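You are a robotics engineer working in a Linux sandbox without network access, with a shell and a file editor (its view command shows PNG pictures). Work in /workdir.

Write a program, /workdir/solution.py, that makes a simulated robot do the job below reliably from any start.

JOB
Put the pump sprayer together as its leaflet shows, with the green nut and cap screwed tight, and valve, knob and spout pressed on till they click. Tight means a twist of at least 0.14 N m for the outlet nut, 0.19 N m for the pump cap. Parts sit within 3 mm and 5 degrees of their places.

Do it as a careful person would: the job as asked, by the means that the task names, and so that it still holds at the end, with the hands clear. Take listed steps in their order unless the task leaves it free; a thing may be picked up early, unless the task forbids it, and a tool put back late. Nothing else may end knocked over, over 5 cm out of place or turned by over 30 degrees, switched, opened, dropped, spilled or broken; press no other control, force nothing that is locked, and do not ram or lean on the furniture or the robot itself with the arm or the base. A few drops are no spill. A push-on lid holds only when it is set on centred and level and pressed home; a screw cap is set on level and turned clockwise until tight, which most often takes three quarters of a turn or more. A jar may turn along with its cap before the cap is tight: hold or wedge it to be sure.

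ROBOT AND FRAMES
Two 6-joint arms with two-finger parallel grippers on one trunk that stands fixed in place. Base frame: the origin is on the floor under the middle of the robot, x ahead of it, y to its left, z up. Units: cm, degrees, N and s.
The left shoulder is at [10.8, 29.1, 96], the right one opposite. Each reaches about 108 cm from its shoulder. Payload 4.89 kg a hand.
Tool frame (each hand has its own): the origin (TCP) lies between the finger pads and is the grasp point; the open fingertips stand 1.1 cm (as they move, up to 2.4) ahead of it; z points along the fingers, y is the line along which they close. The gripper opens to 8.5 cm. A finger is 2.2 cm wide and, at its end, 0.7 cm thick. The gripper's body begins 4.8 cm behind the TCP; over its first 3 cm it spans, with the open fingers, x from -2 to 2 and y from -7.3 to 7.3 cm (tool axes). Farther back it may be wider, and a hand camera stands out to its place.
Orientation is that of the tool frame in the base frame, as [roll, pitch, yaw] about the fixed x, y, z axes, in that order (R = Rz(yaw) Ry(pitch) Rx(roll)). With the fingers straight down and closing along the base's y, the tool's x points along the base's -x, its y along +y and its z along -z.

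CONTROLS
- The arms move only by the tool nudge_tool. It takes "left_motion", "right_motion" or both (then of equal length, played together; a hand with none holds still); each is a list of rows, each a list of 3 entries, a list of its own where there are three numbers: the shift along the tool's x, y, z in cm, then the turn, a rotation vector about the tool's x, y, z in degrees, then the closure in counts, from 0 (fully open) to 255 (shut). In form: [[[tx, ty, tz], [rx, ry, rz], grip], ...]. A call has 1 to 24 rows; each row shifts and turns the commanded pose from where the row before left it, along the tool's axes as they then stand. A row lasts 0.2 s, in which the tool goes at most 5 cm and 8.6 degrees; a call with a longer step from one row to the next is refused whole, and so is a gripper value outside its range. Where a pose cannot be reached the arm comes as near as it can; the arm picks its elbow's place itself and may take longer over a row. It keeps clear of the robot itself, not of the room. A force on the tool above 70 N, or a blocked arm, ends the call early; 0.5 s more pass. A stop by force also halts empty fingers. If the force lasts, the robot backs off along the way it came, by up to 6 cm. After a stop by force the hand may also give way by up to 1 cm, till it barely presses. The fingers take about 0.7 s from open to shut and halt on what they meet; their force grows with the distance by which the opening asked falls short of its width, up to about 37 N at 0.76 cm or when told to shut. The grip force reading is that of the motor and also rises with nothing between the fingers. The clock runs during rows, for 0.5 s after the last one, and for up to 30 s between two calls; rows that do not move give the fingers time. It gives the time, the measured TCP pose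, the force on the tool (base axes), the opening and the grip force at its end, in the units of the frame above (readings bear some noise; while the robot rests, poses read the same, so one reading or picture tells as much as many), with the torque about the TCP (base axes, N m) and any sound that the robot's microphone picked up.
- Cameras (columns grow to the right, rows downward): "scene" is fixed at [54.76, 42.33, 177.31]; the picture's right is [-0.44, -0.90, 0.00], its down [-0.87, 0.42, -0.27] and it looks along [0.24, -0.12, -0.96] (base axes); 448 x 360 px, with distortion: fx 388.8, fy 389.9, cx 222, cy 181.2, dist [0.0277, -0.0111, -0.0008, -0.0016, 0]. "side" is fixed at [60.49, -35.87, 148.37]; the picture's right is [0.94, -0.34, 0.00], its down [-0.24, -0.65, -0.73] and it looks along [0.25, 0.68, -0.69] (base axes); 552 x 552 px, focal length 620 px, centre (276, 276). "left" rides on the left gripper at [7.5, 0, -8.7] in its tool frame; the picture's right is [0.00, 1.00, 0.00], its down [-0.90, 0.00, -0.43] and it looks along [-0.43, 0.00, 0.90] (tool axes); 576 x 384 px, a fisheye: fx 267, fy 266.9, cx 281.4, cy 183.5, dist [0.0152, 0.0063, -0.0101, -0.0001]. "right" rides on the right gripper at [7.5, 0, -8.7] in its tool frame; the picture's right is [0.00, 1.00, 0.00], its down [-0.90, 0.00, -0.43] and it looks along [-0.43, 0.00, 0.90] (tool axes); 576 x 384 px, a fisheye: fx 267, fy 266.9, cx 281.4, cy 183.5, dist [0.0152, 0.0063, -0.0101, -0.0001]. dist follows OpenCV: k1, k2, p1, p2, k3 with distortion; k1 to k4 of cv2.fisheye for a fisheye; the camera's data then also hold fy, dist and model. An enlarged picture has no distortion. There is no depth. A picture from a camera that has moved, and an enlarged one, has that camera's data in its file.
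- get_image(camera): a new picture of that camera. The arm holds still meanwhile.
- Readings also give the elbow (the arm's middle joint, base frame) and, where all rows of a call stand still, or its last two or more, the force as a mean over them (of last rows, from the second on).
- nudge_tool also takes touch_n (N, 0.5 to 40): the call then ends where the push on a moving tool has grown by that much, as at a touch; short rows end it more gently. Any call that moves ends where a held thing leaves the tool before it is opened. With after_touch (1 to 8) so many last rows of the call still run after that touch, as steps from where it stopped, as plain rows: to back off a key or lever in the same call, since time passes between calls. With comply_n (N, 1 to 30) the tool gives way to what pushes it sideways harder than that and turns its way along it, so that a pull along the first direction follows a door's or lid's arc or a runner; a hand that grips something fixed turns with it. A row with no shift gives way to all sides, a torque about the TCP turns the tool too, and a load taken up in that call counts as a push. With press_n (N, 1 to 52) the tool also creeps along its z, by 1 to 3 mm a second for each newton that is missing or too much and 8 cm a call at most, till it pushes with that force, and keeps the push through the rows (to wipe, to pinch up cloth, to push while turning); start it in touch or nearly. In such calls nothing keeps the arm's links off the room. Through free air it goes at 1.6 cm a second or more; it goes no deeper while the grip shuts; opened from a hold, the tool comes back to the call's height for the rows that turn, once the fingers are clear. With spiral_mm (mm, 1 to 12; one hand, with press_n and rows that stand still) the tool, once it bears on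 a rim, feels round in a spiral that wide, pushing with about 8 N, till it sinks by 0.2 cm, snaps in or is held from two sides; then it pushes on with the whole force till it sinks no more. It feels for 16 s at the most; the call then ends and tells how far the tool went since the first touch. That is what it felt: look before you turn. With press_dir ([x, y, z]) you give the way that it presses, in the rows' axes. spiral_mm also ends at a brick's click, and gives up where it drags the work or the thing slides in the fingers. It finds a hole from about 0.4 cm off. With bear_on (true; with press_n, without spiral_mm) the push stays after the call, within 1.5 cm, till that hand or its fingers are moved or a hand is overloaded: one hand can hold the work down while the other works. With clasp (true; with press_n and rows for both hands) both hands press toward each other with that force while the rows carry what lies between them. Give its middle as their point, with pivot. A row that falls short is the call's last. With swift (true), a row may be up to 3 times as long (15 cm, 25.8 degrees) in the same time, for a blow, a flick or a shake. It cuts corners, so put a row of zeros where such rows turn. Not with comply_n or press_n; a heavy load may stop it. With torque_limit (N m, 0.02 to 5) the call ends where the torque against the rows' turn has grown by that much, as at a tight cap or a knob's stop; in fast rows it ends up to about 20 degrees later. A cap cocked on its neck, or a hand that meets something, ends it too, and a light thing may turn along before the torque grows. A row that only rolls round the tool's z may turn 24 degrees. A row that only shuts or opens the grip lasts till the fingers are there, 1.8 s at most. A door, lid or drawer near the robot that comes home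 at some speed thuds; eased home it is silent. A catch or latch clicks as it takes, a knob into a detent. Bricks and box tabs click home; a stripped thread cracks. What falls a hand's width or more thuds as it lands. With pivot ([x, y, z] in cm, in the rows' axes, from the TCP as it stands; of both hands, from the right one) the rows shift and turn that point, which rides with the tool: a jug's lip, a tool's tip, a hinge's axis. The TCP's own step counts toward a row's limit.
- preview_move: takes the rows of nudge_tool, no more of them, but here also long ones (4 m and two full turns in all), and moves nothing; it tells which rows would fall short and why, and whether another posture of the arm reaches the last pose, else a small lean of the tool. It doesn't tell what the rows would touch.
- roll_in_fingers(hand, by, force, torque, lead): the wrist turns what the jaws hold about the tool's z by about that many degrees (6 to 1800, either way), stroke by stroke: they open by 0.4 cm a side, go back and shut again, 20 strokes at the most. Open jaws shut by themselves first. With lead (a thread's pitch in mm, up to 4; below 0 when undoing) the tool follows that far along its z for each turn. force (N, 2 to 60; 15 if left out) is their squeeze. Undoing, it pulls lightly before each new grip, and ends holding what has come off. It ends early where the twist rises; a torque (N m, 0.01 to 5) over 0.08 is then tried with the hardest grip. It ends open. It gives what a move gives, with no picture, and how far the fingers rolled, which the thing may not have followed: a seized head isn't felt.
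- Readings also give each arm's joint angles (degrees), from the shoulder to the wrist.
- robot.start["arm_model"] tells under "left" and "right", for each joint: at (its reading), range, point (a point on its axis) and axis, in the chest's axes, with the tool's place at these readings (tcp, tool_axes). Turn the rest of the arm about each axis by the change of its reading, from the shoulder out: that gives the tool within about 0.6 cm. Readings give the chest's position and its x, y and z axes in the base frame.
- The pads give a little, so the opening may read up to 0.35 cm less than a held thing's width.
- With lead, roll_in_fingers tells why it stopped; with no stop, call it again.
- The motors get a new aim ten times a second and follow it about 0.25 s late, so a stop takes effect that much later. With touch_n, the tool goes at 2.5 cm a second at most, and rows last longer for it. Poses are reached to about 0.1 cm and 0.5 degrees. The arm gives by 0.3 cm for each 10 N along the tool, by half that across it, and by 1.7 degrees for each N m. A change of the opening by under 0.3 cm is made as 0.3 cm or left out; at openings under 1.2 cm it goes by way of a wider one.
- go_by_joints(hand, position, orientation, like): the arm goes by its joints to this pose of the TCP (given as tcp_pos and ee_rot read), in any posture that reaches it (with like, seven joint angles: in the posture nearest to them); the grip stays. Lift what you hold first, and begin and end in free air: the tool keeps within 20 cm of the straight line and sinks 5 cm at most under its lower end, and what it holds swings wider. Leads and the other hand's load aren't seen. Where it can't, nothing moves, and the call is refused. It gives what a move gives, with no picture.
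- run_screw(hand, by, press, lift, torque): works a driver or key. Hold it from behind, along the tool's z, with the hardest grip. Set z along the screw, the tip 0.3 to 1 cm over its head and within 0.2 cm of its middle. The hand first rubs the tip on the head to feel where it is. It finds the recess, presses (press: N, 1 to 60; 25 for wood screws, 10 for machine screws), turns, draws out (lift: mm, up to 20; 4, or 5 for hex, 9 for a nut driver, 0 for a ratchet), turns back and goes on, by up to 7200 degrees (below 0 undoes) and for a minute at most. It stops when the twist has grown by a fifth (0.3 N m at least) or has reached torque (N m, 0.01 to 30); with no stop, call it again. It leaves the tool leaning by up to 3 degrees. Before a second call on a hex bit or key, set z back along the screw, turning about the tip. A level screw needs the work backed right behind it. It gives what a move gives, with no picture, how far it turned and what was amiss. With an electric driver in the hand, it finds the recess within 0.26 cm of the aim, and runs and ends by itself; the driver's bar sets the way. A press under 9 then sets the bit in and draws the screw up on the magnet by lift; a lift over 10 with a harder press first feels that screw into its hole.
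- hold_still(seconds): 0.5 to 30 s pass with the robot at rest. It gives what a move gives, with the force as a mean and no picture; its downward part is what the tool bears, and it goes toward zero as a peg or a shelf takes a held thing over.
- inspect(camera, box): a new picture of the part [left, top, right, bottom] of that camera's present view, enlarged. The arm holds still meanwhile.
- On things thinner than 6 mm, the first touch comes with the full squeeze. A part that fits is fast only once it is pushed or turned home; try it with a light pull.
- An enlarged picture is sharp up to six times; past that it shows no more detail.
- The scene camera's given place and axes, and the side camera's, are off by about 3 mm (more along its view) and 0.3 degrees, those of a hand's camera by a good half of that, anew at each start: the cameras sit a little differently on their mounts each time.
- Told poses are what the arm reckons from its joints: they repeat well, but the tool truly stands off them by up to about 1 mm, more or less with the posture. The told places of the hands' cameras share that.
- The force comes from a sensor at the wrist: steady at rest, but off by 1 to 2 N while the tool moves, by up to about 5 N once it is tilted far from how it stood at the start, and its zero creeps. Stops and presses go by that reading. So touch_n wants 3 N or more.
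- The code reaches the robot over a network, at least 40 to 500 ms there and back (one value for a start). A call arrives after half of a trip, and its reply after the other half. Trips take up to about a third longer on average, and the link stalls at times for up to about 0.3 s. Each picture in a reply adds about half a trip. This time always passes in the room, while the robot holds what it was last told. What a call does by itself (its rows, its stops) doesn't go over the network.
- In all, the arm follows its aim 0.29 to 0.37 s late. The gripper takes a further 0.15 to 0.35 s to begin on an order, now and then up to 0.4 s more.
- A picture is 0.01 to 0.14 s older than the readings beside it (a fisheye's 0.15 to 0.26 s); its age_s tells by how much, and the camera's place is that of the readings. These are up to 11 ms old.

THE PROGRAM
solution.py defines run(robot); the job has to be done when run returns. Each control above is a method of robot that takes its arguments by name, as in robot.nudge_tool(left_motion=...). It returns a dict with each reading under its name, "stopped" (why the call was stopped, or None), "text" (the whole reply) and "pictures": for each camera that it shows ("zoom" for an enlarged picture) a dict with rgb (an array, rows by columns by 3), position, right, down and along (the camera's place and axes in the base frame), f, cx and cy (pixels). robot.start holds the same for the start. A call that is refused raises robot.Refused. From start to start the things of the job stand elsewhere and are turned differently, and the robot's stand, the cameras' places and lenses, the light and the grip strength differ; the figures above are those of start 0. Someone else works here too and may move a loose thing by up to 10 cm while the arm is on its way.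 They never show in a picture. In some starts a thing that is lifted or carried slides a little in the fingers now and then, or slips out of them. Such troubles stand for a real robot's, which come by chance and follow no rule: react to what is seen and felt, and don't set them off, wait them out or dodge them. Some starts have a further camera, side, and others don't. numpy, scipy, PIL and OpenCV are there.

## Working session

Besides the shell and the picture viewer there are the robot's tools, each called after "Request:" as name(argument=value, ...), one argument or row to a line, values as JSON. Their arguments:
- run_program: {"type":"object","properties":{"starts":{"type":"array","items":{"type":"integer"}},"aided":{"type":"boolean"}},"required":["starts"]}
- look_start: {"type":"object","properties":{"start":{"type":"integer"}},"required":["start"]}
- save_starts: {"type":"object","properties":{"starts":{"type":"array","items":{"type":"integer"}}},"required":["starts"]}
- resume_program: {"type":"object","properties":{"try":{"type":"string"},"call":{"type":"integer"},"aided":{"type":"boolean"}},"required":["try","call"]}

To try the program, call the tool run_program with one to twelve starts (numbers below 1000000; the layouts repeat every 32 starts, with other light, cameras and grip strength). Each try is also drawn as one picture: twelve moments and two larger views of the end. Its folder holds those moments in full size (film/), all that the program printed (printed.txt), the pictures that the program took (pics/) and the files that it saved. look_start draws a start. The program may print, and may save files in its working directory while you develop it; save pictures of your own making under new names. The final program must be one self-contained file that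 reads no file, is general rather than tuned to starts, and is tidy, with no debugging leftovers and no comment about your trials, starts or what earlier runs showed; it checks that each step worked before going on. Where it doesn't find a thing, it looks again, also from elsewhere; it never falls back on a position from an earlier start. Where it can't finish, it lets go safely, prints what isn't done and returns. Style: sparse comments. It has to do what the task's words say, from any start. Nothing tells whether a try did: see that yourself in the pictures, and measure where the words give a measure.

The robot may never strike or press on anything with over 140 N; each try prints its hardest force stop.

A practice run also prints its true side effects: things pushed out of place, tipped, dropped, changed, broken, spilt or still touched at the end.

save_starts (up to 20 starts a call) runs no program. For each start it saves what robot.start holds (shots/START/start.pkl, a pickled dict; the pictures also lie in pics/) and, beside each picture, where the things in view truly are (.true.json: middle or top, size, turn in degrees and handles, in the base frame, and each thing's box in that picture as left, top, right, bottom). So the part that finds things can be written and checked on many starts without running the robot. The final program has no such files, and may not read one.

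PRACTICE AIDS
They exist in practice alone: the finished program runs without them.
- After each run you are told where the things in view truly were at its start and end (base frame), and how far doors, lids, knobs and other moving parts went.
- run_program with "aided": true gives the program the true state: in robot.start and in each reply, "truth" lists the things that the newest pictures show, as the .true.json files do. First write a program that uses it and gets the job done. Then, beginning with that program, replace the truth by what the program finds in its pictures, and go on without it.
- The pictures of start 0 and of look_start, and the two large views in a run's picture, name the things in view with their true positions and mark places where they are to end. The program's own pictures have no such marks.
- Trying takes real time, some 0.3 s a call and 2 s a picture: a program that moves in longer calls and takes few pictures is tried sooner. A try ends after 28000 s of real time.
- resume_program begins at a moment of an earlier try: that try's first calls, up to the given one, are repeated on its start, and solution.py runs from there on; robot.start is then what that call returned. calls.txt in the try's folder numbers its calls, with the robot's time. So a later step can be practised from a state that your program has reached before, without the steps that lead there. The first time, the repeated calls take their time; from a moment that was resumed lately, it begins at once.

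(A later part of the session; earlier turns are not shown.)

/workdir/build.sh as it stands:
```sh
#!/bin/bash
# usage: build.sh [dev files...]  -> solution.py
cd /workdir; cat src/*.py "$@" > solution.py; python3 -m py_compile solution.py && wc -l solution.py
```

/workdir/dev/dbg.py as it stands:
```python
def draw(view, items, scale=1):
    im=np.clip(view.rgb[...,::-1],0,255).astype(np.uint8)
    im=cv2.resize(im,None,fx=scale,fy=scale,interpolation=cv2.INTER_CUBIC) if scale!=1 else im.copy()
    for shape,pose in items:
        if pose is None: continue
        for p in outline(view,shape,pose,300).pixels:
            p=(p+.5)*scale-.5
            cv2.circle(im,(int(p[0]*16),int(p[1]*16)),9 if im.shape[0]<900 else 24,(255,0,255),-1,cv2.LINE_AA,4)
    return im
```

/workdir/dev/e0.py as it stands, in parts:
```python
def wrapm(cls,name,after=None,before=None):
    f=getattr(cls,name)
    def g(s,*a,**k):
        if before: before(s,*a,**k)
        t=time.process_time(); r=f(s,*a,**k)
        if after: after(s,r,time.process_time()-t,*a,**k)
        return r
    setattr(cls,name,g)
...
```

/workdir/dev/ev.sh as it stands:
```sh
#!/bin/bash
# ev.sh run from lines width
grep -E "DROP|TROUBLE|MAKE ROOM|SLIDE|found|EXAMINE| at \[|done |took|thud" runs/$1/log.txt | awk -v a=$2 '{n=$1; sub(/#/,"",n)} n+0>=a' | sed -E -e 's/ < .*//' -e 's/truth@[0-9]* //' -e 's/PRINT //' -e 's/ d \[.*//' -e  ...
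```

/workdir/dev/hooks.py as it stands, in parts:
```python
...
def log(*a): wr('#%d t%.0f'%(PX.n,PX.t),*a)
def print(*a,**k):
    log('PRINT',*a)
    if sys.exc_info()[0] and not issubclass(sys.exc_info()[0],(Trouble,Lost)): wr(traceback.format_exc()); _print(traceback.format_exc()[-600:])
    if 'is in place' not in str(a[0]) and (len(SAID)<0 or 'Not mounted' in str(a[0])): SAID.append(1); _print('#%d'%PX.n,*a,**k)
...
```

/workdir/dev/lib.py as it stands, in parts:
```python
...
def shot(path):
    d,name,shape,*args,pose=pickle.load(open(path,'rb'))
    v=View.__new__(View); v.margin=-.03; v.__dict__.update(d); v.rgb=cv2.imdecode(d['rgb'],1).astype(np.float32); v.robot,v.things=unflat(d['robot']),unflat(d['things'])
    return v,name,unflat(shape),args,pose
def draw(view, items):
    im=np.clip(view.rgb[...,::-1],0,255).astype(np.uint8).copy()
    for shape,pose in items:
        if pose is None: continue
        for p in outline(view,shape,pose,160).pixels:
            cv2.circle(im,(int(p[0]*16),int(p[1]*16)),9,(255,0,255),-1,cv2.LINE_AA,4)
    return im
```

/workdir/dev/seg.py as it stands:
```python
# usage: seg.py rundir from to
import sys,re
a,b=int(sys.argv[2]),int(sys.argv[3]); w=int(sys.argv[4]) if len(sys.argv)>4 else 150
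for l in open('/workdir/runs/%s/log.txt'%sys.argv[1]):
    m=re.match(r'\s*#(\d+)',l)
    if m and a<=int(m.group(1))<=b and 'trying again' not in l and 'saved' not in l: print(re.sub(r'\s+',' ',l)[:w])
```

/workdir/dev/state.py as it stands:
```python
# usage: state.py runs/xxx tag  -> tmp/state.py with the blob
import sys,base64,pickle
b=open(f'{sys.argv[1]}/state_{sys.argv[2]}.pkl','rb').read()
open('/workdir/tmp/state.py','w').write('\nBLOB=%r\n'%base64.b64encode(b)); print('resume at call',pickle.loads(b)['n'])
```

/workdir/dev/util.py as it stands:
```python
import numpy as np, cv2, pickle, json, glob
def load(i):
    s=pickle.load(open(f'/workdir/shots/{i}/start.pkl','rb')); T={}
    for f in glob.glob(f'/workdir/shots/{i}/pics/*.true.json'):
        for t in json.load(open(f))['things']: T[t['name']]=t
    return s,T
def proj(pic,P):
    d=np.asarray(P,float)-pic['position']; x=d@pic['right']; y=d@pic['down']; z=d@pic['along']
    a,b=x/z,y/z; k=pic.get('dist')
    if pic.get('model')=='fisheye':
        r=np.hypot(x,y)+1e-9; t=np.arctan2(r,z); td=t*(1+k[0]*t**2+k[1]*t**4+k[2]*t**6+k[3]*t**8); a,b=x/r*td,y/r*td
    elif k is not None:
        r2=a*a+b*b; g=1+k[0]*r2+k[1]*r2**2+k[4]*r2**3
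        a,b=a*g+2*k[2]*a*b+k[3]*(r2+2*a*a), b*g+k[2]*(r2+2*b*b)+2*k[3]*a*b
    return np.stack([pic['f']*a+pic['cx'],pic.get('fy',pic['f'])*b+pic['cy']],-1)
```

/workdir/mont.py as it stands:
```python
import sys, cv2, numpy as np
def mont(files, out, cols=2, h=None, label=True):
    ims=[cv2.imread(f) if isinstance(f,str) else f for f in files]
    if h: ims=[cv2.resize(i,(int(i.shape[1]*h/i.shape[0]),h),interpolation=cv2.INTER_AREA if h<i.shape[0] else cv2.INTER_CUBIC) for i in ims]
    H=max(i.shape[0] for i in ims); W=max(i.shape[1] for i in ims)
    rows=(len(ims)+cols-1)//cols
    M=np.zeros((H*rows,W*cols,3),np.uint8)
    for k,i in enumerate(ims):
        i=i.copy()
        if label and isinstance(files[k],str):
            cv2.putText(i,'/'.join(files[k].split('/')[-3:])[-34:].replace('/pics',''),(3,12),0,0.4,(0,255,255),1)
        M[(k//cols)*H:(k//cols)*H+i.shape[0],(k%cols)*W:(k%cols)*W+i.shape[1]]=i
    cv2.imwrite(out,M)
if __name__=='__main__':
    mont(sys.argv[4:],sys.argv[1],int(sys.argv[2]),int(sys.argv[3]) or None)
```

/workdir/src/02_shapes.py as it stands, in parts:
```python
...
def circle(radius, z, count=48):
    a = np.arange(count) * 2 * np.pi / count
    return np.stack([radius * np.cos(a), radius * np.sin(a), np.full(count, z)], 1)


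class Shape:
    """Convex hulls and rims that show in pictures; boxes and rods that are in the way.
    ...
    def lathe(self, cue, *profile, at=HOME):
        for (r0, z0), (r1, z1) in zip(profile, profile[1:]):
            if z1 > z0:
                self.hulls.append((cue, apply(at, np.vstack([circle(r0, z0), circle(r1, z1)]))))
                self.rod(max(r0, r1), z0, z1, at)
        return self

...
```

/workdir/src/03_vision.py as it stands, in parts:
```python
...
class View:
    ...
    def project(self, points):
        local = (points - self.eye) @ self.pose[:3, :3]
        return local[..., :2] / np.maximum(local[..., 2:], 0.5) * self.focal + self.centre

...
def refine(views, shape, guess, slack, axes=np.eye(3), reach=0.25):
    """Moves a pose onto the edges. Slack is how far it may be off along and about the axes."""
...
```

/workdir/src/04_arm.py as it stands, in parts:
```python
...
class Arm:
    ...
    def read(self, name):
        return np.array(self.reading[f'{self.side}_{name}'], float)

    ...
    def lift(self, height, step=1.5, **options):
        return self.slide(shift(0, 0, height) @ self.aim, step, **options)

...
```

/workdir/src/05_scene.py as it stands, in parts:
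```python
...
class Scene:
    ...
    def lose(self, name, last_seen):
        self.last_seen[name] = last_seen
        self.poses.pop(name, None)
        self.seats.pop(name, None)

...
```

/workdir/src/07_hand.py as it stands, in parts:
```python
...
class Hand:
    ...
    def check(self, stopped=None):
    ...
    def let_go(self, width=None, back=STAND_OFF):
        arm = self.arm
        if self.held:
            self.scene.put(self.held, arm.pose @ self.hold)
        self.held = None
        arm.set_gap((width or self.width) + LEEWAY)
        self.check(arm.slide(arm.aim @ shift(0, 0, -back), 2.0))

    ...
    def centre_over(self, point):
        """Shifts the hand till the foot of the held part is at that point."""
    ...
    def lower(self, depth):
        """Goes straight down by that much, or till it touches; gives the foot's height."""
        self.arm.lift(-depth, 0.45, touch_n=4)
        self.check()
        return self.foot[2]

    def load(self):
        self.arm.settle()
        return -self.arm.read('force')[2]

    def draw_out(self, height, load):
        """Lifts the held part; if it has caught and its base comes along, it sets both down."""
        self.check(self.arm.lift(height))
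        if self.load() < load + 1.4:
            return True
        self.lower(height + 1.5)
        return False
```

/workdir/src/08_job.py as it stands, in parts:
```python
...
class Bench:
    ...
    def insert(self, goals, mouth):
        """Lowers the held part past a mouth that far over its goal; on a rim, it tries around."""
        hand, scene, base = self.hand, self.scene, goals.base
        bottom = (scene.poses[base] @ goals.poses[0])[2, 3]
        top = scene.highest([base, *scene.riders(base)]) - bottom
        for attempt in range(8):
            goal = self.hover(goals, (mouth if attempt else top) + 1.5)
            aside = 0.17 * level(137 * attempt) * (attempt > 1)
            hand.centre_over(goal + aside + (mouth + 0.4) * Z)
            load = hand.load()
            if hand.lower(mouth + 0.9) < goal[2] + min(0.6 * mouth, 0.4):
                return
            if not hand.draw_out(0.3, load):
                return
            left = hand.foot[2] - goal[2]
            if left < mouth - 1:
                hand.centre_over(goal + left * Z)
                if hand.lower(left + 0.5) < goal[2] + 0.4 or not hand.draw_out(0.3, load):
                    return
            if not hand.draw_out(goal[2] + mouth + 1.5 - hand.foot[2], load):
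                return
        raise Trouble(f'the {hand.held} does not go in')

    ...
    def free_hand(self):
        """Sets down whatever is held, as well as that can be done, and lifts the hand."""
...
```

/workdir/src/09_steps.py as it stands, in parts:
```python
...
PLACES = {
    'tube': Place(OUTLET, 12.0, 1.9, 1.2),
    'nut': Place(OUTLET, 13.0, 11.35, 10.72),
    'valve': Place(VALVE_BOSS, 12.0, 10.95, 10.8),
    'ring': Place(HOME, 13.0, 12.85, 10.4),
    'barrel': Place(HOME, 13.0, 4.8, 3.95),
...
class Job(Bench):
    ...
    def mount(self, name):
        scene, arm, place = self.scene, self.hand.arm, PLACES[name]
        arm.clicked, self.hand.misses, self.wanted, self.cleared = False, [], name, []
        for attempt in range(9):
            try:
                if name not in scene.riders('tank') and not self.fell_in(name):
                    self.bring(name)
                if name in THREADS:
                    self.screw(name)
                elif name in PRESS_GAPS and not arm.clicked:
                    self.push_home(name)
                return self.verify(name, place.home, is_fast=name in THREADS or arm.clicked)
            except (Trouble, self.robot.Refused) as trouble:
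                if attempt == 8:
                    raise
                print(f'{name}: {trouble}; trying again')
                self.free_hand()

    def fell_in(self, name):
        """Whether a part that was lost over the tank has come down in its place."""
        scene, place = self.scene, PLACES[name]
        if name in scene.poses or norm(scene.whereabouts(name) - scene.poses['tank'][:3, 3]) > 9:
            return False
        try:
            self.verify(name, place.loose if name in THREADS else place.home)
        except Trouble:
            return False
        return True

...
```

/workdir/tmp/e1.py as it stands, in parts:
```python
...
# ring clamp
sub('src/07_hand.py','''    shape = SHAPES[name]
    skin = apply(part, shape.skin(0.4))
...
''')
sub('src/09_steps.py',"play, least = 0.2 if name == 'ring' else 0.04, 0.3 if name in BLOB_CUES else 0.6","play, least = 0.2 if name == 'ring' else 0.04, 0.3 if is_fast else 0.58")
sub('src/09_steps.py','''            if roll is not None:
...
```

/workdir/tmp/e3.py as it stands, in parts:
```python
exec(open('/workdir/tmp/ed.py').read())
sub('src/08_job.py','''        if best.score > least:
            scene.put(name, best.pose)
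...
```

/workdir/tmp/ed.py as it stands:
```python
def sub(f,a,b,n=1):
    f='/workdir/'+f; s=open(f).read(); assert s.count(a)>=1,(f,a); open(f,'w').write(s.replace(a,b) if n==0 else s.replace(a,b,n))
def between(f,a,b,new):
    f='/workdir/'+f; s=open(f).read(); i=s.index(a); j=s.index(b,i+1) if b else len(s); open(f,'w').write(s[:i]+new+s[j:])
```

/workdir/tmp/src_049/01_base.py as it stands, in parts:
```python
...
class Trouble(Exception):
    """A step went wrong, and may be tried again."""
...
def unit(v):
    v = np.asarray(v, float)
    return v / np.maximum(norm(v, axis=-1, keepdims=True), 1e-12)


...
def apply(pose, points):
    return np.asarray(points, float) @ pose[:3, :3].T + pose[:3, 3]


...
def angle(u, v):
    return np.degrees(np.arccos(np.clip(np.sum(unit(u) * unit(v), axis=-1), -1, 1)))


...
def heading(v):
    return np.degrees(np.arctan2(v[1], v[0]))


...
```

```bash
cd /workdir && python3 - <<'EOF'
import sys; sys.path.insert(0,'tmp')
from ed import *
between('src/08_job.py','''            load = hand.load()
''','''        raise Trouble(f'the {hand.held} does not go in')''','''            load = hand.load()
            for _ in range(2):
                left = hand.lower(hand.foot[2] - goal[2] + 0.5) - goal[2]
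                if left < min(0.6 * mouth, 0.4):
                    return
                if left > mouth - 0.4 and not hand.arm.clicked:
                    break
                if hand.has_caught(load):
                    return
                hand.centre_over(goal + (left + 0.3) * Z)
            hand.check(hand.arm.lift(goal[2] + mouth + 1.5 - hand.foot[2]))
''')
between('src/07_hand.py','''    def draw_out(''',None,'''    def has_caught(self, load):
        """Lifts the held part a little; if what is under it comes along, it sets both down."""
        self.check(self.arm.lift(0.3))
        if self.load() < load + 1.4:
            return False
        self.lower(1.6)
        return True
''')
sub('src/09_steps.py','''                print(f'{name}: {trouble}; trying again')
                self.free_hand()
''','''                print(f'{name}: {trouble}; trying again')
                self.leave_in_place(name)
                self.free_hand()

    def leave_in_place(self, name):
        """Lets go of a part that is well on its way in: the tank could hang on it."""
        hand, place = self.hand, PLACES[name]
        foot = apply(inv(self.scene.poses['tank'] @ place.axis), hand.foot)
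        if hand.held == name and norm(foot[:2]) < 0.5 and foot[2] < (place.loose + place.mouth) / 2:
            with suppress(Trouble):
                hand.let_go()
            self.scene.lose(name, hand.foot)
''')
EOF
cat >> dev/hooks.py <<'EOF'
wrapm(Hand,'load',lambda s,r,t: log('load %.1f'%r))
wrapm(Hand,'has_caught',lambda s,r,t,l: r and print('CAUGHT',s.held))
EOF
python3 dev/lint.py 100 v; python3 dev/state.py runs/050_start115 tube; ./build.sh dev/hooks.py tmp/state.py dev/e0.py
```

```text
0 long lines of 2265
resume at call 46
2431 solution.py
```

Request:
resume_program(
  try="050_start115",
  call=46,
  aided=true,
)

```text
start 115: the program crashed; ended at 79 s after 0 calls; force stops 0; side effects: none; picture: runs/052_start115/film.png
truly, at the start (base frame, cm): sprayer tank middle [73.9, -39.7, 78.5], turned -69.0 degrees; suction tube middle [78.2, -19.6, 79.1], turned -137.0 degrees; sealing ring middle [55.0, -58.6, 72.4], turned -88.0 degrees; pump barrel middle [88.6, -18.3, 76.9], turned -60.0 degrees; pump plunger middle [82.6, -24.4, 80.0], turned -137.0 degrees; outlet nut middle [45.5, -39.5, 73.4], turned -138.0 degrees; safety valve middle [55.0, -27.1, 73.2], turned -104.0 degrees; pump cap middle [68.4, -55.6, 73.5], turned -95.0 degrees; pump knob middle [61.6, -64.3, 73.5], turned 136.0 degrees; spray spout middle [43.8, -55.4, 72.9], turned 134.0 degrees; parts block middle [82.5, -24.2, 75.7], turned -137.0 degrees; spout rest middle [57.6, -37.4, 73.2], turned -135.0 degrees
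truly, at the end (base frame, cm): sprayer tank middle [73.9, -39.7, 78.5], turned -69.0 degrees; suction tube middle [71.1, -32.5, 79.1], turned -143.0 degrees; sealing ring middle [55.0, -58.6, 72.4], turned -88.0 degrees; pump barrel middle [88.6, -18.3, 76.9], turned -60.0 degrees; pump plunger middle [82.6, -24.4, 80.0], turned -137.0 degrees; outlet nut middle [45.5, -39.5, 73.4], turned -138.0 degrees; safety valve middle [55.0, -27.1, 73.2], turned -104.0 degrees; pump cap middle [68.4, -55.6, 73.5], turned -95.0 degrees; pump knob middle [61.6, -64.3, 73.5], turned 136.0 degrees; spray spout middle [43.8, -55.4, 72.9], turned 134.0 degrees; parts block middle [82.5, -24.2, 75.7], turned -137.0 degrees; spout rest middle [57.6, -37.4, 73.2], turned -135.0 degrees; sprayer leaflet middle [91.0, -57.4, 85.3], turned -137.0 degrees
Traceback (most recent call last):
  File "solution.py", line 2357, in <module>
    wrapm(Hand,'load',lambda s,r,t: log('load %.1f'%r))
    ^^^^^
NameError: name 'wrapm' is not defined. Did you mean: 'wrap'?
```

```bash
cd /workdir && dev/ev.sh 050_start96 0 60 130
```

```text
#33 took tube 1.68 1.7
#48 done tube
#57 took nut 2.87 2.9
#72 took nut 2.48 2.46
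#155 done nut
#163 took valve 2.48 2.5
#178 took valve 2.48 2.5
#193 done valve
#201 took ring 0.82 0.9
#213 done ring
v0222_36_barrel EX 0.75 #222 at [89.28 59.35 76.98] tilt 0 [89.3, 59.3, 76.9] tilt 0 yaw 7.0
#231 took plunger 1.19 1.2
#232 DROP plunger [70. 51. 93.]
 #233 t443 thud 
#235 TROUBLE the plunger left the fingers
v0249_42_plunger EX 0.71 #249 at [86.06 48.96 72.9 ] tilt 93 [86.1, 48.9, 72.9] tilt 93 yaw 98.0
#258 took barrel 3.99 4.08
#259 DROP barrel [ 80. 43. 104.]
 #260 t500 thud 
#262 TROUBLE the barrel left the fingers
#277 TROUBLE the barrel is not seen in its place
v0288_55_barrel EX 0.70 #288 at [74.53 39.35 73.8 ] tilt 87 [74.6, 39.3, 73.8] tilt 87 yaw 180.0
v0297_58_barrel EX 0.59 #297 at [74.55 39.35 73.73] tilt 85 [74.6, 39.3, 73.8] tilt 87 yaw 180.0
#304 took barrel 3.99 4.08
#316 done barrel
v0325_65_plunger EX 0.70 #325 at [86.07 48.96 72.95] tilt 93 [86.1, 48.9, 72.9] tilt 93 yaw 98.0
#334 SLIDE TANK plunger True [90.23 37.3 ] [92.8, 35.7, 78.5] tilt 0 yaw -30.0
#334 MAKE ROOM plunger True
#345 TROUBLE the plunger was missed
v0357_70_plunger EX 0.62 #357 at [86.35 48.85 72.85] tilt 93 [86.3, 48.8, 72.9] tilt 93 yaw 94.0
#362 TROUBLE the fingers met something on their way to the plunger
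v0375_73_plunger EX 0.66 #375 at [86.23 48.81 72.92] tilt 93 [86.2, 48.7, 72.9] tilt 93 yaw 94.0
#380 TROUBLE the fingers met something on their way to the plunger
v0392_76_plunger EX 0.68 #392 at [86.05 48.76 72.89] tilt 92 [86.0, 48.7, 72.9] tilt 93 yaw 93.0
#392 MAKE ROOM plunger False
#397 TROUBLE the fingers met something on their way to the plunger
v0409_79_plunger EX 0.66 #409 at [85.92 48.73 72.86] tilt 92 [85.9, 48.7, 72.9] tilt 93 yaw 92.0
#409 MAKE ROOM plunger False
#416 TROUBLE the plunger was missed
v0429_82_plunger EX 0.65 #429 at [85.66 48.81 72.9 ] tilt 92 [85.6, 48.7, 72.9] tilt 93 yaw 92.0
#429 MAKE ROOM plunger False
#436 TROUBLE the plunger was missed
v0448_85_plunger EX 0.69 #448 at [85.22 49.01 72.9 ] tilt 93 [85.0, 49.0, 72.9] tilt 93 yaw 91.0
#455 TROUBLE the plunger was missed
v0468_88_plunger EX 0.60 #468 at [84.97 49.02 72.88] tilt 92 [84.9, 49.0, 72.9] tilt 93 yaw 91.0
#468 MAKE ROOM plunger False
#473 TROUBLE the fingers met something on their way to the plunger
v0485_91_plunger EX 0.65 #485 at [84.76 48.98 72.87] tilt 93 [84.7, 48.9, 72.9] tilt 93 yaw 90.0
#490 TROUBLE the fingers met something on their way to the plunger
```

```bash
cd /workdir && tail -2 dev/hooks.py >> dev/e0.py && head -n -2 dev/hooks.py > tmp/h && mv tmp/h dev/hooks.py && ./build.sh dev/hooks.py tmp/state.py dev/e0.py; python3 dev/seg.py 050_start96 334 382 170; ls runs/050_start96 | grep -E "v03(4|5|6)" | head -20
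```

```text
2431 solution.py
#334 t687 PRINT SLIDE TANK plunger True cpu 19 [90.23 37.3 ] truth@334 [92.8, 35.7, 78.5] tilt 0 yaw -30.0 
#334 t687 PRINT MAKE ROOM plunger True cpu 28 
#334 t687 plan plunger 6.89 lie tilt 15 roll 94 cpu 1.3 
#338 t695 fit v0338_69_plunger 0.76 d [-0.01 0.02 -0.01] r [-0. 0.1 -0. ] 
#338 t695 take plunger [86.06 48.98 72.94] tilt 93 truth@338 [86.1, 48.9, 72.9] tilt 93 yaw 98.0 
 #340 t699 nudge_tool: row 8 (left hand): touch 
#345 t707 TROUBLE the plunger was missed < run mount bring fetch pick_up take 
#345 t707 free_hand None 
#348 t711 PRINT STUDY plunger 
#357 t726 EXAMINE 5s v0357_70_plunger 0.62 d [ 0.3 -0.13 -0.09] r [-1.5 92.7 1.5] 
#357 t726 at [86.35 48.85 72.85] tilt 93 truth@357 [86.3, 48.8, 72.9] tilt 93 yaw 94.0 
#357 t726 plan plunger 6.03 lie tilt 10 roll -80 cpu 1.0 
#359 t736 take plunger [86.35 48.85 72.85] tilt 93 truth@359 [86.3, 48.8, 72.9] tilt 93 yaw 94.0 
 #361 t741 nudge_tool: row 7 (left hand): touch 
#362 t742 TROUBLE the fingers met something on their way to the plunger < run mount bring fetch pick_up take 
#362 t742 free_hand None 
#365 t746 PRINT STUDY plunger 
#375 t764 EXAMINE 5s v0375_73_plunger 0.66 d [-0.12 -0.04 0.07] r [-1.2 92.5 1.2] 
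#375 t764 at [86.23 48.81 72.92] tilt 93 truth@375 [86.2, 48.7, 72.9] tilt 93 yaw 94.0 
#375 t764 plan plunger 8.97 lie tilt 15 roll -81 cpu 1.0 
#377 t778 take plunger [86.23 48.81 72.92] tilt 93 truth@377 [86.2, 48.7, 72.9] tilt 93 yaw 94.0 
 #379 t782 nudge_tool: row 8 (left hand): touch 
#380 t783 TROUBLE the fingers met something on their way to the plunger < run mount bring fetch pick_up take 
#380 t783 free_hand None 
v0357_70_plunger.jpg
v0357_70_plunger.pkl
v0357_71_plunger.jpg
v0357_71_plunger.pkl
v0357_72_plunger.jpg
v0357_72_plunger.pkl
```

Request:
resume_program(
  try="050_start115",
  call=46,
  aided=true,
)

```text
start 115: the program ran to its end; ended at 855 s after 465 calls; force stops 0; side effects: none; picture: runs/053_start115/film.png
truly, at the start (base frame, cm): sprayer tank middle [73.9, -39.7, 78.5], turned -69.0 degrees; suction tube middle [78.2, -19.6, 79.1], turned -137.0 degrees; sealing ring middle [55.0, -58.6, 72.4], turned -88.0 degrees; pump barrel middle [88.6, -18.3, 76.9], turned -60.0 degrees; pump plunger middle [82.6, -24.4, 80.0], turned -137.0 degrees; outlet nut middle [45.5, -39.5, 73.4], turned -138.0 degrees; safety valve middle [55.0, -27.1, 73.2], turned -104.0 degrees; pump cap middle [68.4, -55.6, 73.5], turned -95.0 degrees; pump knob middle [61.6, -64.3, 73.5], turned 136.0 degrees; spray spout middle [43.8, -55.4, 72.9], turned 134.0 degrees; parts block middle [82.5, -24.2, 75.7], turned -137.0 degrees; spout rest middle [57.6, -37.4, 73.2], turned -135.0 degrees
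truly, at the end (base frame, cm): sprayer tank middle [72.8, -38.8, 78.5], turned -87.0 degrees; suction tube middle [72.5, -31.3, 79.1], turned -165.0 degrees; sealing ring middle [72.8, -35.9, 82.8], turned -60.0 degrees; pump barrel middle [72.6, -35.8, 80.9], turned -57.0 degrees; pump plunger middle [72.6, -35.7, 83.7], turned -172.0 degrees; outlet nut middle [72.4, -31.2, 84.7], turned -164.0 degrees; safety valve middle [68.1, -36.0, 84.4], turned 46.0 degrees; pump cap middle [72.7, -35.8, 84.9], turned -87.0 degrees; pump knob middle [72.6, -35.7, 90.6], turned 163.0 degrees; spray spout middle [72.4, -29.9, 87.4], turned -87.0 degrees
real cpu 45
```

```bash
cd /workdir && grep -E "load|lowered|CAUGHT" runs/053_start115/log.txt | head -30; python3 mont.py tmp/m.png 3 420 runs/050_start96/v0357_7?_plunger.jpg; ls runs/050_start96/*.pkl | grep state
```

```text
#59 t101 lowered to [  1.93 -22.73   0.31] [1.7 0.1 2.6]
#78 t130 load 0.8
#79 t132 lowered to [-4.53  0.02 12.04] [-0.7  0.1 -1.2]
#81 t134 load 1.0
#82 t136 lowered to [-4.56  0.02 11.42] [-0.4  0.8  0.2]
#177 t313 lowered to [-13.92  -9.85   0.04] [0.6 0.7 1.1]
#194 t340 load 0.5
#195 t342 lowered to [-0.01 -4.63 10.92] [0.1 0.2 1. ]
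#218 t377 load -0.5
#219 t379 lowered to [-0.02 -0.   12.77] [-0.5  0.5  0.9]
#239 t409 load -0.3
#240 t414 lowered to [-0.02  0.03  4.49] [-1.6 -0.1  1.3]
#260 t442 load -0.0
#261 t444 lowered to [ 0.03  0.07 13.57] [-0.6  0.3 -1.3]
#273 t458 load 0.4
#274 t463 lowered to [0.05 0.03 4.88] [-0.8  0.3  0.3]
#294 t494 load 0.4
#295 t498 lowered to [ 0.02  0.05 12.1 ] [-0.3  1.   0.9]
#426 t715 load 0.4
#427 t717 lowered to [ 0.03  0.05 17.14] [-1.1  0.1  1. ]
#449 t761 load 0.7
#450 t763 lowered to [  0.65 -15.02   1.39] [-0.9  1.5 -0.1]
#466 t792 load 0.5
#467 t793 lowered to [-4.64  0.07 14.49] [-0.1  0.3  1.2]
#475 t803 load 0.1
#476 t804 lowered to [-4.56  0.06 14.48] [-0.9  1.4  0. ]
#484 t814 load 1.0
#485 t816 lowered to [-4.41  0.03 14.58] [-0.7  0.7  0.3]
#495 t828 load 0.8
#496 t830 lowered to [-4.79  0.11 13.51] [-0.9  0.1  0.6]
runs/050_start96/state_barrel.pkl
runs/050_start96/state_cal.pkl
runs/050_start96/state_nut.pkl
runs/050_start96/state_ring.pkl
runs/050_start96/state_tube.pkl
runs/050_start96/state_valve.pkl
```

View /workdir/tmp/m.png

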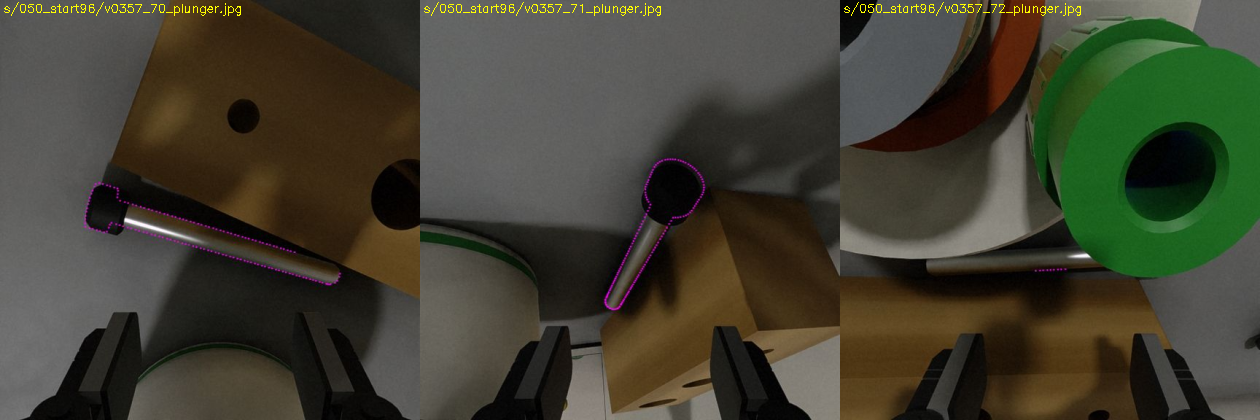

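```bash
cd /workdir && cat dev/lib.py; cat src/02_shapes.py | sed -n 120,208p; grep -E "block" runs/050_start96/log.txt | head -5 | cut -c1-200; grep -o "parts block middle [^;]*" runs/050_start96/*.txt | head
```

```text
import glob,sys,pickle,json,os,time
sys.path[:0]=['/workdir','/workdir/dev']
for f in sorted(glob.glob('/workdir/src/*.py'))+['/workdir/dev/dbg.py']: exec(compile(open(f).read(),f,'exec'))
from mont import mont
from util import load
np.set_printoptions(precision=2,suppress=True,linewidth=160)
def offline(path):
    st=pickle.load(open(path,'rb'))
    class RB: pass
    rb=RB(); rb.start=dict(st['start'],pictures={k:dict(f=f,cx=cx,cy=cy,rgb=np.zeros(sh,np.uint8)) for k,(f,cx,cy,sh) in st['lens'].items()})
    for s,(aim,c,*_) in zip(('left','right'),st['arms']):
        rb.start.update({s+'_tcp_pos':aim[:3,3],s+'_ee_rot':Rotation.from_matrix(aim[:3,:3]).as_euler('xyz',degrees=True),s+'_finger_gap':8.5*(1-c/255)})
    j=Job(rb); j.scene.__dict__.update(st['scene'])
    for a,v in zip(j.arms,st['arms']): a.first_heading=v[2]
    j.hand=h=Hand(rb,j.arms[st['side']=='right'],j.scene); h.held,h.hold,h.width=st['held']
    return j,h,j.scene
def unflat(d):
    s=Shape(); s.__dict__.update(d); s.members=[(unflat(m),a) for m,a in d['members']]; return s
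def shot(path):
    d,name,shape,*args,pose=pickle.load(open(path,'rb'))
    v=View.__new__(View); v.margin=-.03; v.__dict__.update(d); v.rgb=cv2.imdecode(d['rgb'],1).astype(np.float32); v.robot,v.things=unflat(d['robot']),unflat(d['things'])
    return v,name,unflat(shape),args,pose
def draw(view, items):
    im=np.clip(view.rgb[...,::-1],0,255).astype(np.uint8).copy()
    for shape,pose in items:
        if pose is None: continue
        for p in outline(view,shape,pose,160).pixels:
            cv2.circle(im,(int(p[0]*16),int(p[1]*16)),9,(255,0,255),-1,cv2.LINE_AA,4)
    return im
                spread = np.sqrt(np.maximum(root, 0))
                first = np.maximum(first, (-b - spread) / a)
                last = np.minimum(last, (-b + spread) / a)
            hit |= (first < last) & (first < until) & (last > 0)
        return hit


def ring_shape():
    shape = Shape()
    section = (2.81, 0), (2.81, 0.8), (2.28, 0.8), (2.16, 0.65), (2.16, 0.15), (2.28, 0)
    loops = [circle(r, z, 24) for r, z in section]
    for i in range(24):
        shape.hulls.append(('orange', np.vstack([loop[[i - 1, i]] for loop in loops])))
    for i in range(12):
        shape.box(None, (2.15, 2.8), (-0.66, 0.66), (0, 0.8), turn(Z, 30 * i))
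    return shape


def tank_shape():
    shape = Shape().lathe('light', (5.9, 0), (6.2, 0.3), (6.2, 9.3), (5.6, 10.4))
    shape.rim('edge', 5.6, 10.4)
    shape.lathe('light', (2.05, 10.4), (2.05, 13.0)).rim('light', 2.05, 13.0)
    shape.rim('dark', 1.6, 12.9)
    for boss in (OUTLET, VALVE_BOSS):
        shape.lathe('light', (0.9, 10.4), (0.9, 12.0), at=boss).rim('light', 0.9, 12.0, boss)
        shape.rim('dark', 0.5, 11.9, boss)
    bends = np.array([(5.5, 0, 8.1), (9.4, 0, 8.1), (11.0, 0, 6.6), (11.0, 0, 3.7), (9.4, 0, 2.2),
                      (5.5, 0, 2.2)])
    for a, b in zip(bends, bends[1:]):
        shape.lathe('light', (1.15, -0.4), (1.15, norm(b - a) + 0.4), at=frame(a, b - a, Y))
    return shape


def block_shape():
    shape = Shape().box('wood', (-3.2, 3.2), (-9.75, 9.75), (0, 7.5))
    for hole, radius in ((TUBE_HOLE, 0.55), (PLUNGER_HOLE, 1.27), (BARREL_HOLE, 1.65)):
        shape.rim('dark', radius, 7.5, hole)
    return shape


def leaflet_shape():
    lean = turn(Y, 27.5)
    shape = Shape().box('light', (0, 0.2), (-21, 21), (0, 29.6), lean)
    return shape.box(None, (0, 5), (-21, 21), (3, 28), lean).box(None, (0, 19), (-21, 21), (0, 1))


def table_shape():
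    """The wall stands along the table's left edge, and a cluttered bench on its right."""
    shape = Shape().box(None, (-33.5, 33.5), (-34, 34), (-4, 0))
    shape.hulls.append(('edge', np.array([[x, y, 0.0] for x in (-33.5, 33.5) for y in (-34, 34)])))
    shape.box(None, (-200, 200), (34.6, 60), (-72, 200))
    shape.box(None, (-25, 60), (-130, -35), (-72, 1)).box(None, (0, 60), (-130, -40), (0, 12))
    return shape.box(None, (-27, 60), (-130, -48), (0, 28))


TABLE_HALF = (33.5, 34.0)
OUTLET, VALVE_BOSS = shift(-4.6, 0, 0), shift(0, -4.6, 0)
TUBE_HOLE, PLUNGER_HOLE, BARREL_HOLE = shift(0, -6.25, 0), shift(0, 0.2, 0), shift(0, 6.9, 0)
NOZZLE = shift(0, 0, 2.73) @ turn(Y, 76)

SHAPES = {
    'table': table_shape(),
    'leaflet': leaflet_shape(),
    'block': block_shape(),
    'tank': tank_shape(),
    'rest': Shape().lathe('wood', (2.79, 0), (2.79, 0.57), (1.2, 0.57), (1.2, 2.4))
                   .rim('edge', 1.2, 2.4).rim('dark', 0.51, 2.3),
    'tube': Shape().lathe('blue', (0.24, 0), (0.39, 0.25), (0.39, 1.6), (0.3, 1.8), (0.3, 10.0),
                          (0.43, 10.3), (0.43, 10.8), (0.85, 10.8), (0.85, 11.7), (0.75, 11.8)),
    'nut': Shape().lathe('green', (1.45, 0), (1.45, 2.35), (1.23, 2.35), (1.23, 3.96))
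                  .rim('edge', 0.55, 3.96),
    'valve': Shape().lathe('red', (1.25, 0), (1.25, 1.8), (0.6, 1.8), (0.6, 2.57), (0.95, 2.57),
                           (0.95, 3.05), (0.81, 3.2)),
    'ring': ring_shape(),
    'barrel': Shape().lathe('edge', (1.2, 0), (1.52, 0.4), (1.52, 9.0), (2.04, 9.0), (2.04, 9.9))
                     .rim('edge', 2.04, 9.9).rim('dark', 1.2, 9.8),
    'plunger': Shape().lathe('dark', (1.15, 0), (1.15, 1.0))
                      .lathe('edge', (0.6, 1.0), (0.6, 13.4), (0.44, 13.7)).rim('edge', 0.44, 13.7),
    'cap': Shape().lathe('green', (2.59, 0), (2.59, 3.1))
                  .rim('edge', 2.59, 3.1).rim('edge', 0.65, 3.05)
                  .rim('edge', 2.59, 0, turn(X, 180)).rim('dark', 2.1, 0, turn(X, 180)),
    'knob': Shape().lathe('yellow', (1.38, 0), (1.38, 1.76), (2.09, 1.76), (2.09, 2.57),
                          (1.4, 3.0)),
    'spout': Shape().lathe('dark', (0.26, 0), (0.45, 0.36), (0.45, 1.4), (1.04, 1.4), (1.04, 3.56),
                           (0.93, 3.73))
                    .lathe('green', (0.58, 3.73), (0.58, 4.0))
                    .lathe('dark', (0.44, 0.6), (0.44, 2.4), at=NOZZLE)
                    .lathe('brass', (0.6, 2.4), (0.6, 3.27), (0.29, 3.77), at=NOZZLE),
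}
#11 t4 survey cpu 15 {'tank': [-0.0, -0.3], 'block': True, 'rest': [0.0, -0.2], 'cap': [0.0, -0.1], 'knob': [-0.0, -0.1], 'ring': [-0.1, -0.1], 'nut': [-0.1, -0.1], 'valve': [0.0, -0.2], 'barrel': [-0
#29 t58   fit v0029_05_block 0.80 d [-0.04  0.08 -0.  ] r [-0.  -0.   0.2]
#227 t429   fit v0227_39_block 0.75 d [0.05 0.01 0.  ] r [-0.   0.   0.2]
```

```bash
cd /workdir && cat > tmp/q1.py <<'EOF'
exec(open('/workdir/dev/lib.py').read())
ims=[]
for k in (70,71,72):
    v,name,shape,args,pose=shot(f'runs/050_start96/v0357_{k}_plunger.pkl')
    sc=args[0]; P=sc['poses']
    v.things=Shape()
    im=draw(v,[(SHAPES['block'],P['block']),(SHAPES['tank'],P['tank'])])
    cv2.imwrite(f'tmp/q{k}.png',im)
print(P['block'][:3,3],heading(P['block'][:3,0]))
EOF
python3 tmp/q1.py; python3 mont.py tmp/m.png 3 420 tmp/q7?.png; sed -n 338,345p runs/050_start96/calls.txt; grep -n "block" runs/050_start96/*.txt | grep -v log.txt | head -3 | cut -c1-100
```

```text
[90.99 53.6  72.  ] -94.5033868797373
338 695.0 s inspect
339 696.4 s nudge_tool
340 699.1 s nudge_tool
341 700.4 s hold_still
342 701.6 s nudge_tool
343 703.3 s nudge_tool
344 705.0 s nudge_tool
345 706.7 s nudge_tool
```

View /workdir/tmp/m.png

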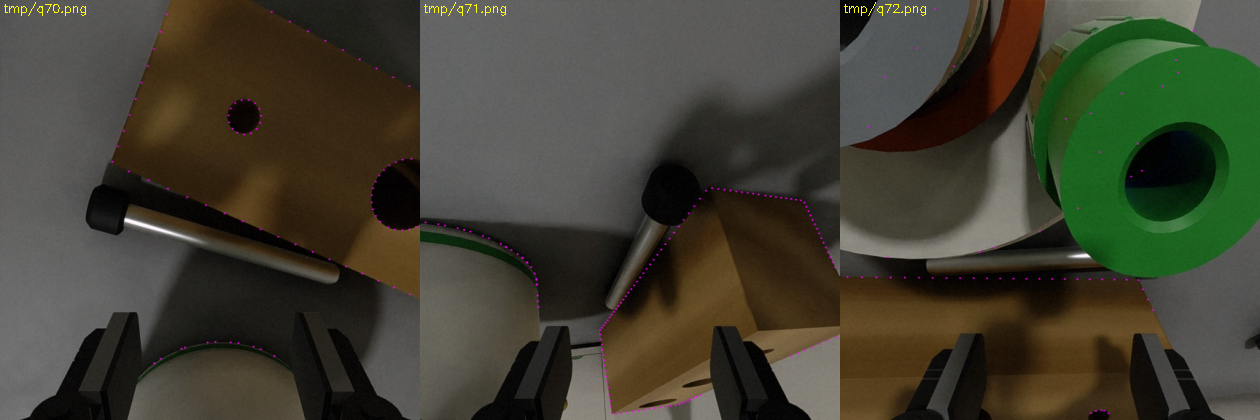

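```bash
cd /workdir && grep -E "took plunger [0-9.]+ 1.0 |took tube [0-9.]+ 1.0 |took barrel [0-9.]+ 0.9 " runs/*/log.txt | cut -c1-120 | head -20; python3 - <<'EOF'
import cv2
im=cv2.imread('/workdir/tmp/q70.png'); print(im.shape)
a=im[120:340,60:280]; im2=cv2.imread('/workdir/tmp/q71.png'); 
import numpy as np
cv2.imwrite('/workdir/tmp/m.png',np.clip(cv2.resize(a,None,fx=3,fy=3,interpolation=cv2.INTER_CUBIC)*2.5,0,255).astype('uint8'))
EOF
```

```text
runs/042_start39/log.txt:#83 t175 took tube 1.0 1.0 36.9 [ 0.3 -0.2 -1. ]
runs/043_start77/log.txt:#163 t352 took tube 1.01 1.0 41.9 [ 0.7 -2.9 -0.6]
runs/050_start112/log.txt:#284 t474 took barrel 0.93 0.9 34.0 [-0.8 -0.9 -0.4]
runs/050_start125/log.txt:#78 t210 took tube 0.99 1.0 34.9 [ 1.3  1.1 -0.7]
(576, 576, 3)
```

View /workdir/tmp/m.png

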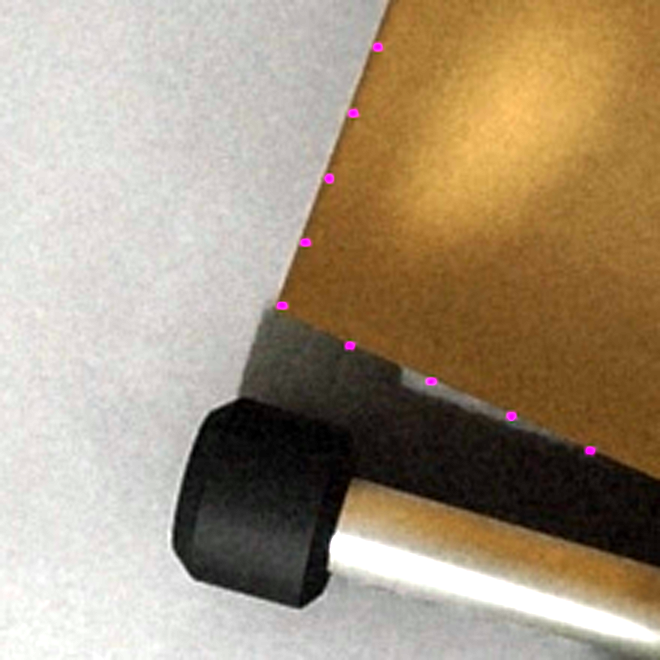

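```bash
cd /workdir && cat > tmp/q1.py <<'EOF'
exec(open('/workdir/dev/lib.py').read())
import glob
new=Shape().lathe('dark', (0.85, 0), (1.15, 0.35), (1.15, 1.55), (0.9,1.8)).lathe('edge', (0.6, 1.8), (0.6, 13.4), (0.44, 13.7)).rim('edge', 0.44, 13.7)
ims=[]
for f in ['runs/050_start96/v0357_70_plunger.pkl']+sorted(glob.glob('runs/050_start96/v0249_*plunger.pkl'))+sorted(glob.glob('runs/050_start96/v0325_*plunger.pkl'))+sorted(glob.glob('runs/050_start96/v0338_*plunger.pkl')):
    v,name,shape,args,pose=shot(f)
    fo=refine([v],SHAPES['plunger'],pose,(.3,.3,.05,.5,.5,3)); fn=refine([v],new,pose,(.3,.3,.05,.5,.5,3))
    print(f,round(fo.score,2),round(fn.score,2),(fn.pose-fo.pose)[:3,3])
    # rectified strip
    a=fn.pose[:3,2]; b=unit(np.cross(a,v.eye-fn.pose[:3,3]))
    s,t=np.meshgrid(np.arange(-1,3.5,0.02),np.arange(-2,2,0.02))
    px=v.project((fn.pose[:3,3]+s[...,None]*a+t[...,None]*b).reshape(-1,3)).reshape(*s.shape,2).astype(np.float32)
    im=np.clip(cv2.remap(v.rgb,px[...,0],px[...,1],cv2.INTER_LINEAR)[...,::-1]*2.2,0,255).astype(np.uint8).copy()
    for r,z in ((0.85, 0), (1.15, 0.35), (1.15, 1.55), (0.9,1.8),(0.6,1.8)):
        for sg in (1,-1): cv2.circle(im,(int((z+1)/0.02),int((sg*r+2)/0.02)),2,(255,0,255),-1)
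    cv2.putText(im,'%d'%angle(a,v.eye-fn.pose[:3,3]),(3,14),0,.5,(0,255,255)); ims.append(im)
cv2.imwrite('tmp/m.png',np.vstack([np.hstack(ims[:4]),np.hstack(ims[4:8])]))
EOF
python3 tmp/q1.py
```

```text
runs/050_start96/v0357_70_plunger.pkl 0.86 0.92 [-0.05 -0.    0.01]
runs/050_start96/v0249_42_plunger.pkl 0.92 0.97 [-0.03 -0.    0.  ]
runs/050_start96/v0249_43_plunger.pkl 0.77 0.76 [ 0.01 -0.01  0.  ]
runs/050_start96/v0249_44_plunger.pkl 0.89 0.98 [-0.14 -0.01  0.01]
runs/050_start96/v0325_65_plunger.pkl 0.91 0.98 [-0.03 -0.    0.  ]
runs/050_start96/v0325_66_plunger.pkl 0.76 0.72 [ 0.01 -0.01  0.01]
runs/050_start96/v0325_67_plunger.pkl 0.89 0.98 [-0.15 -0.02  0.  ]
runs/050_start96/v0338_69_plunger.pkl 0.71 0.8 [-0.01 -0.   -0.  ]
```

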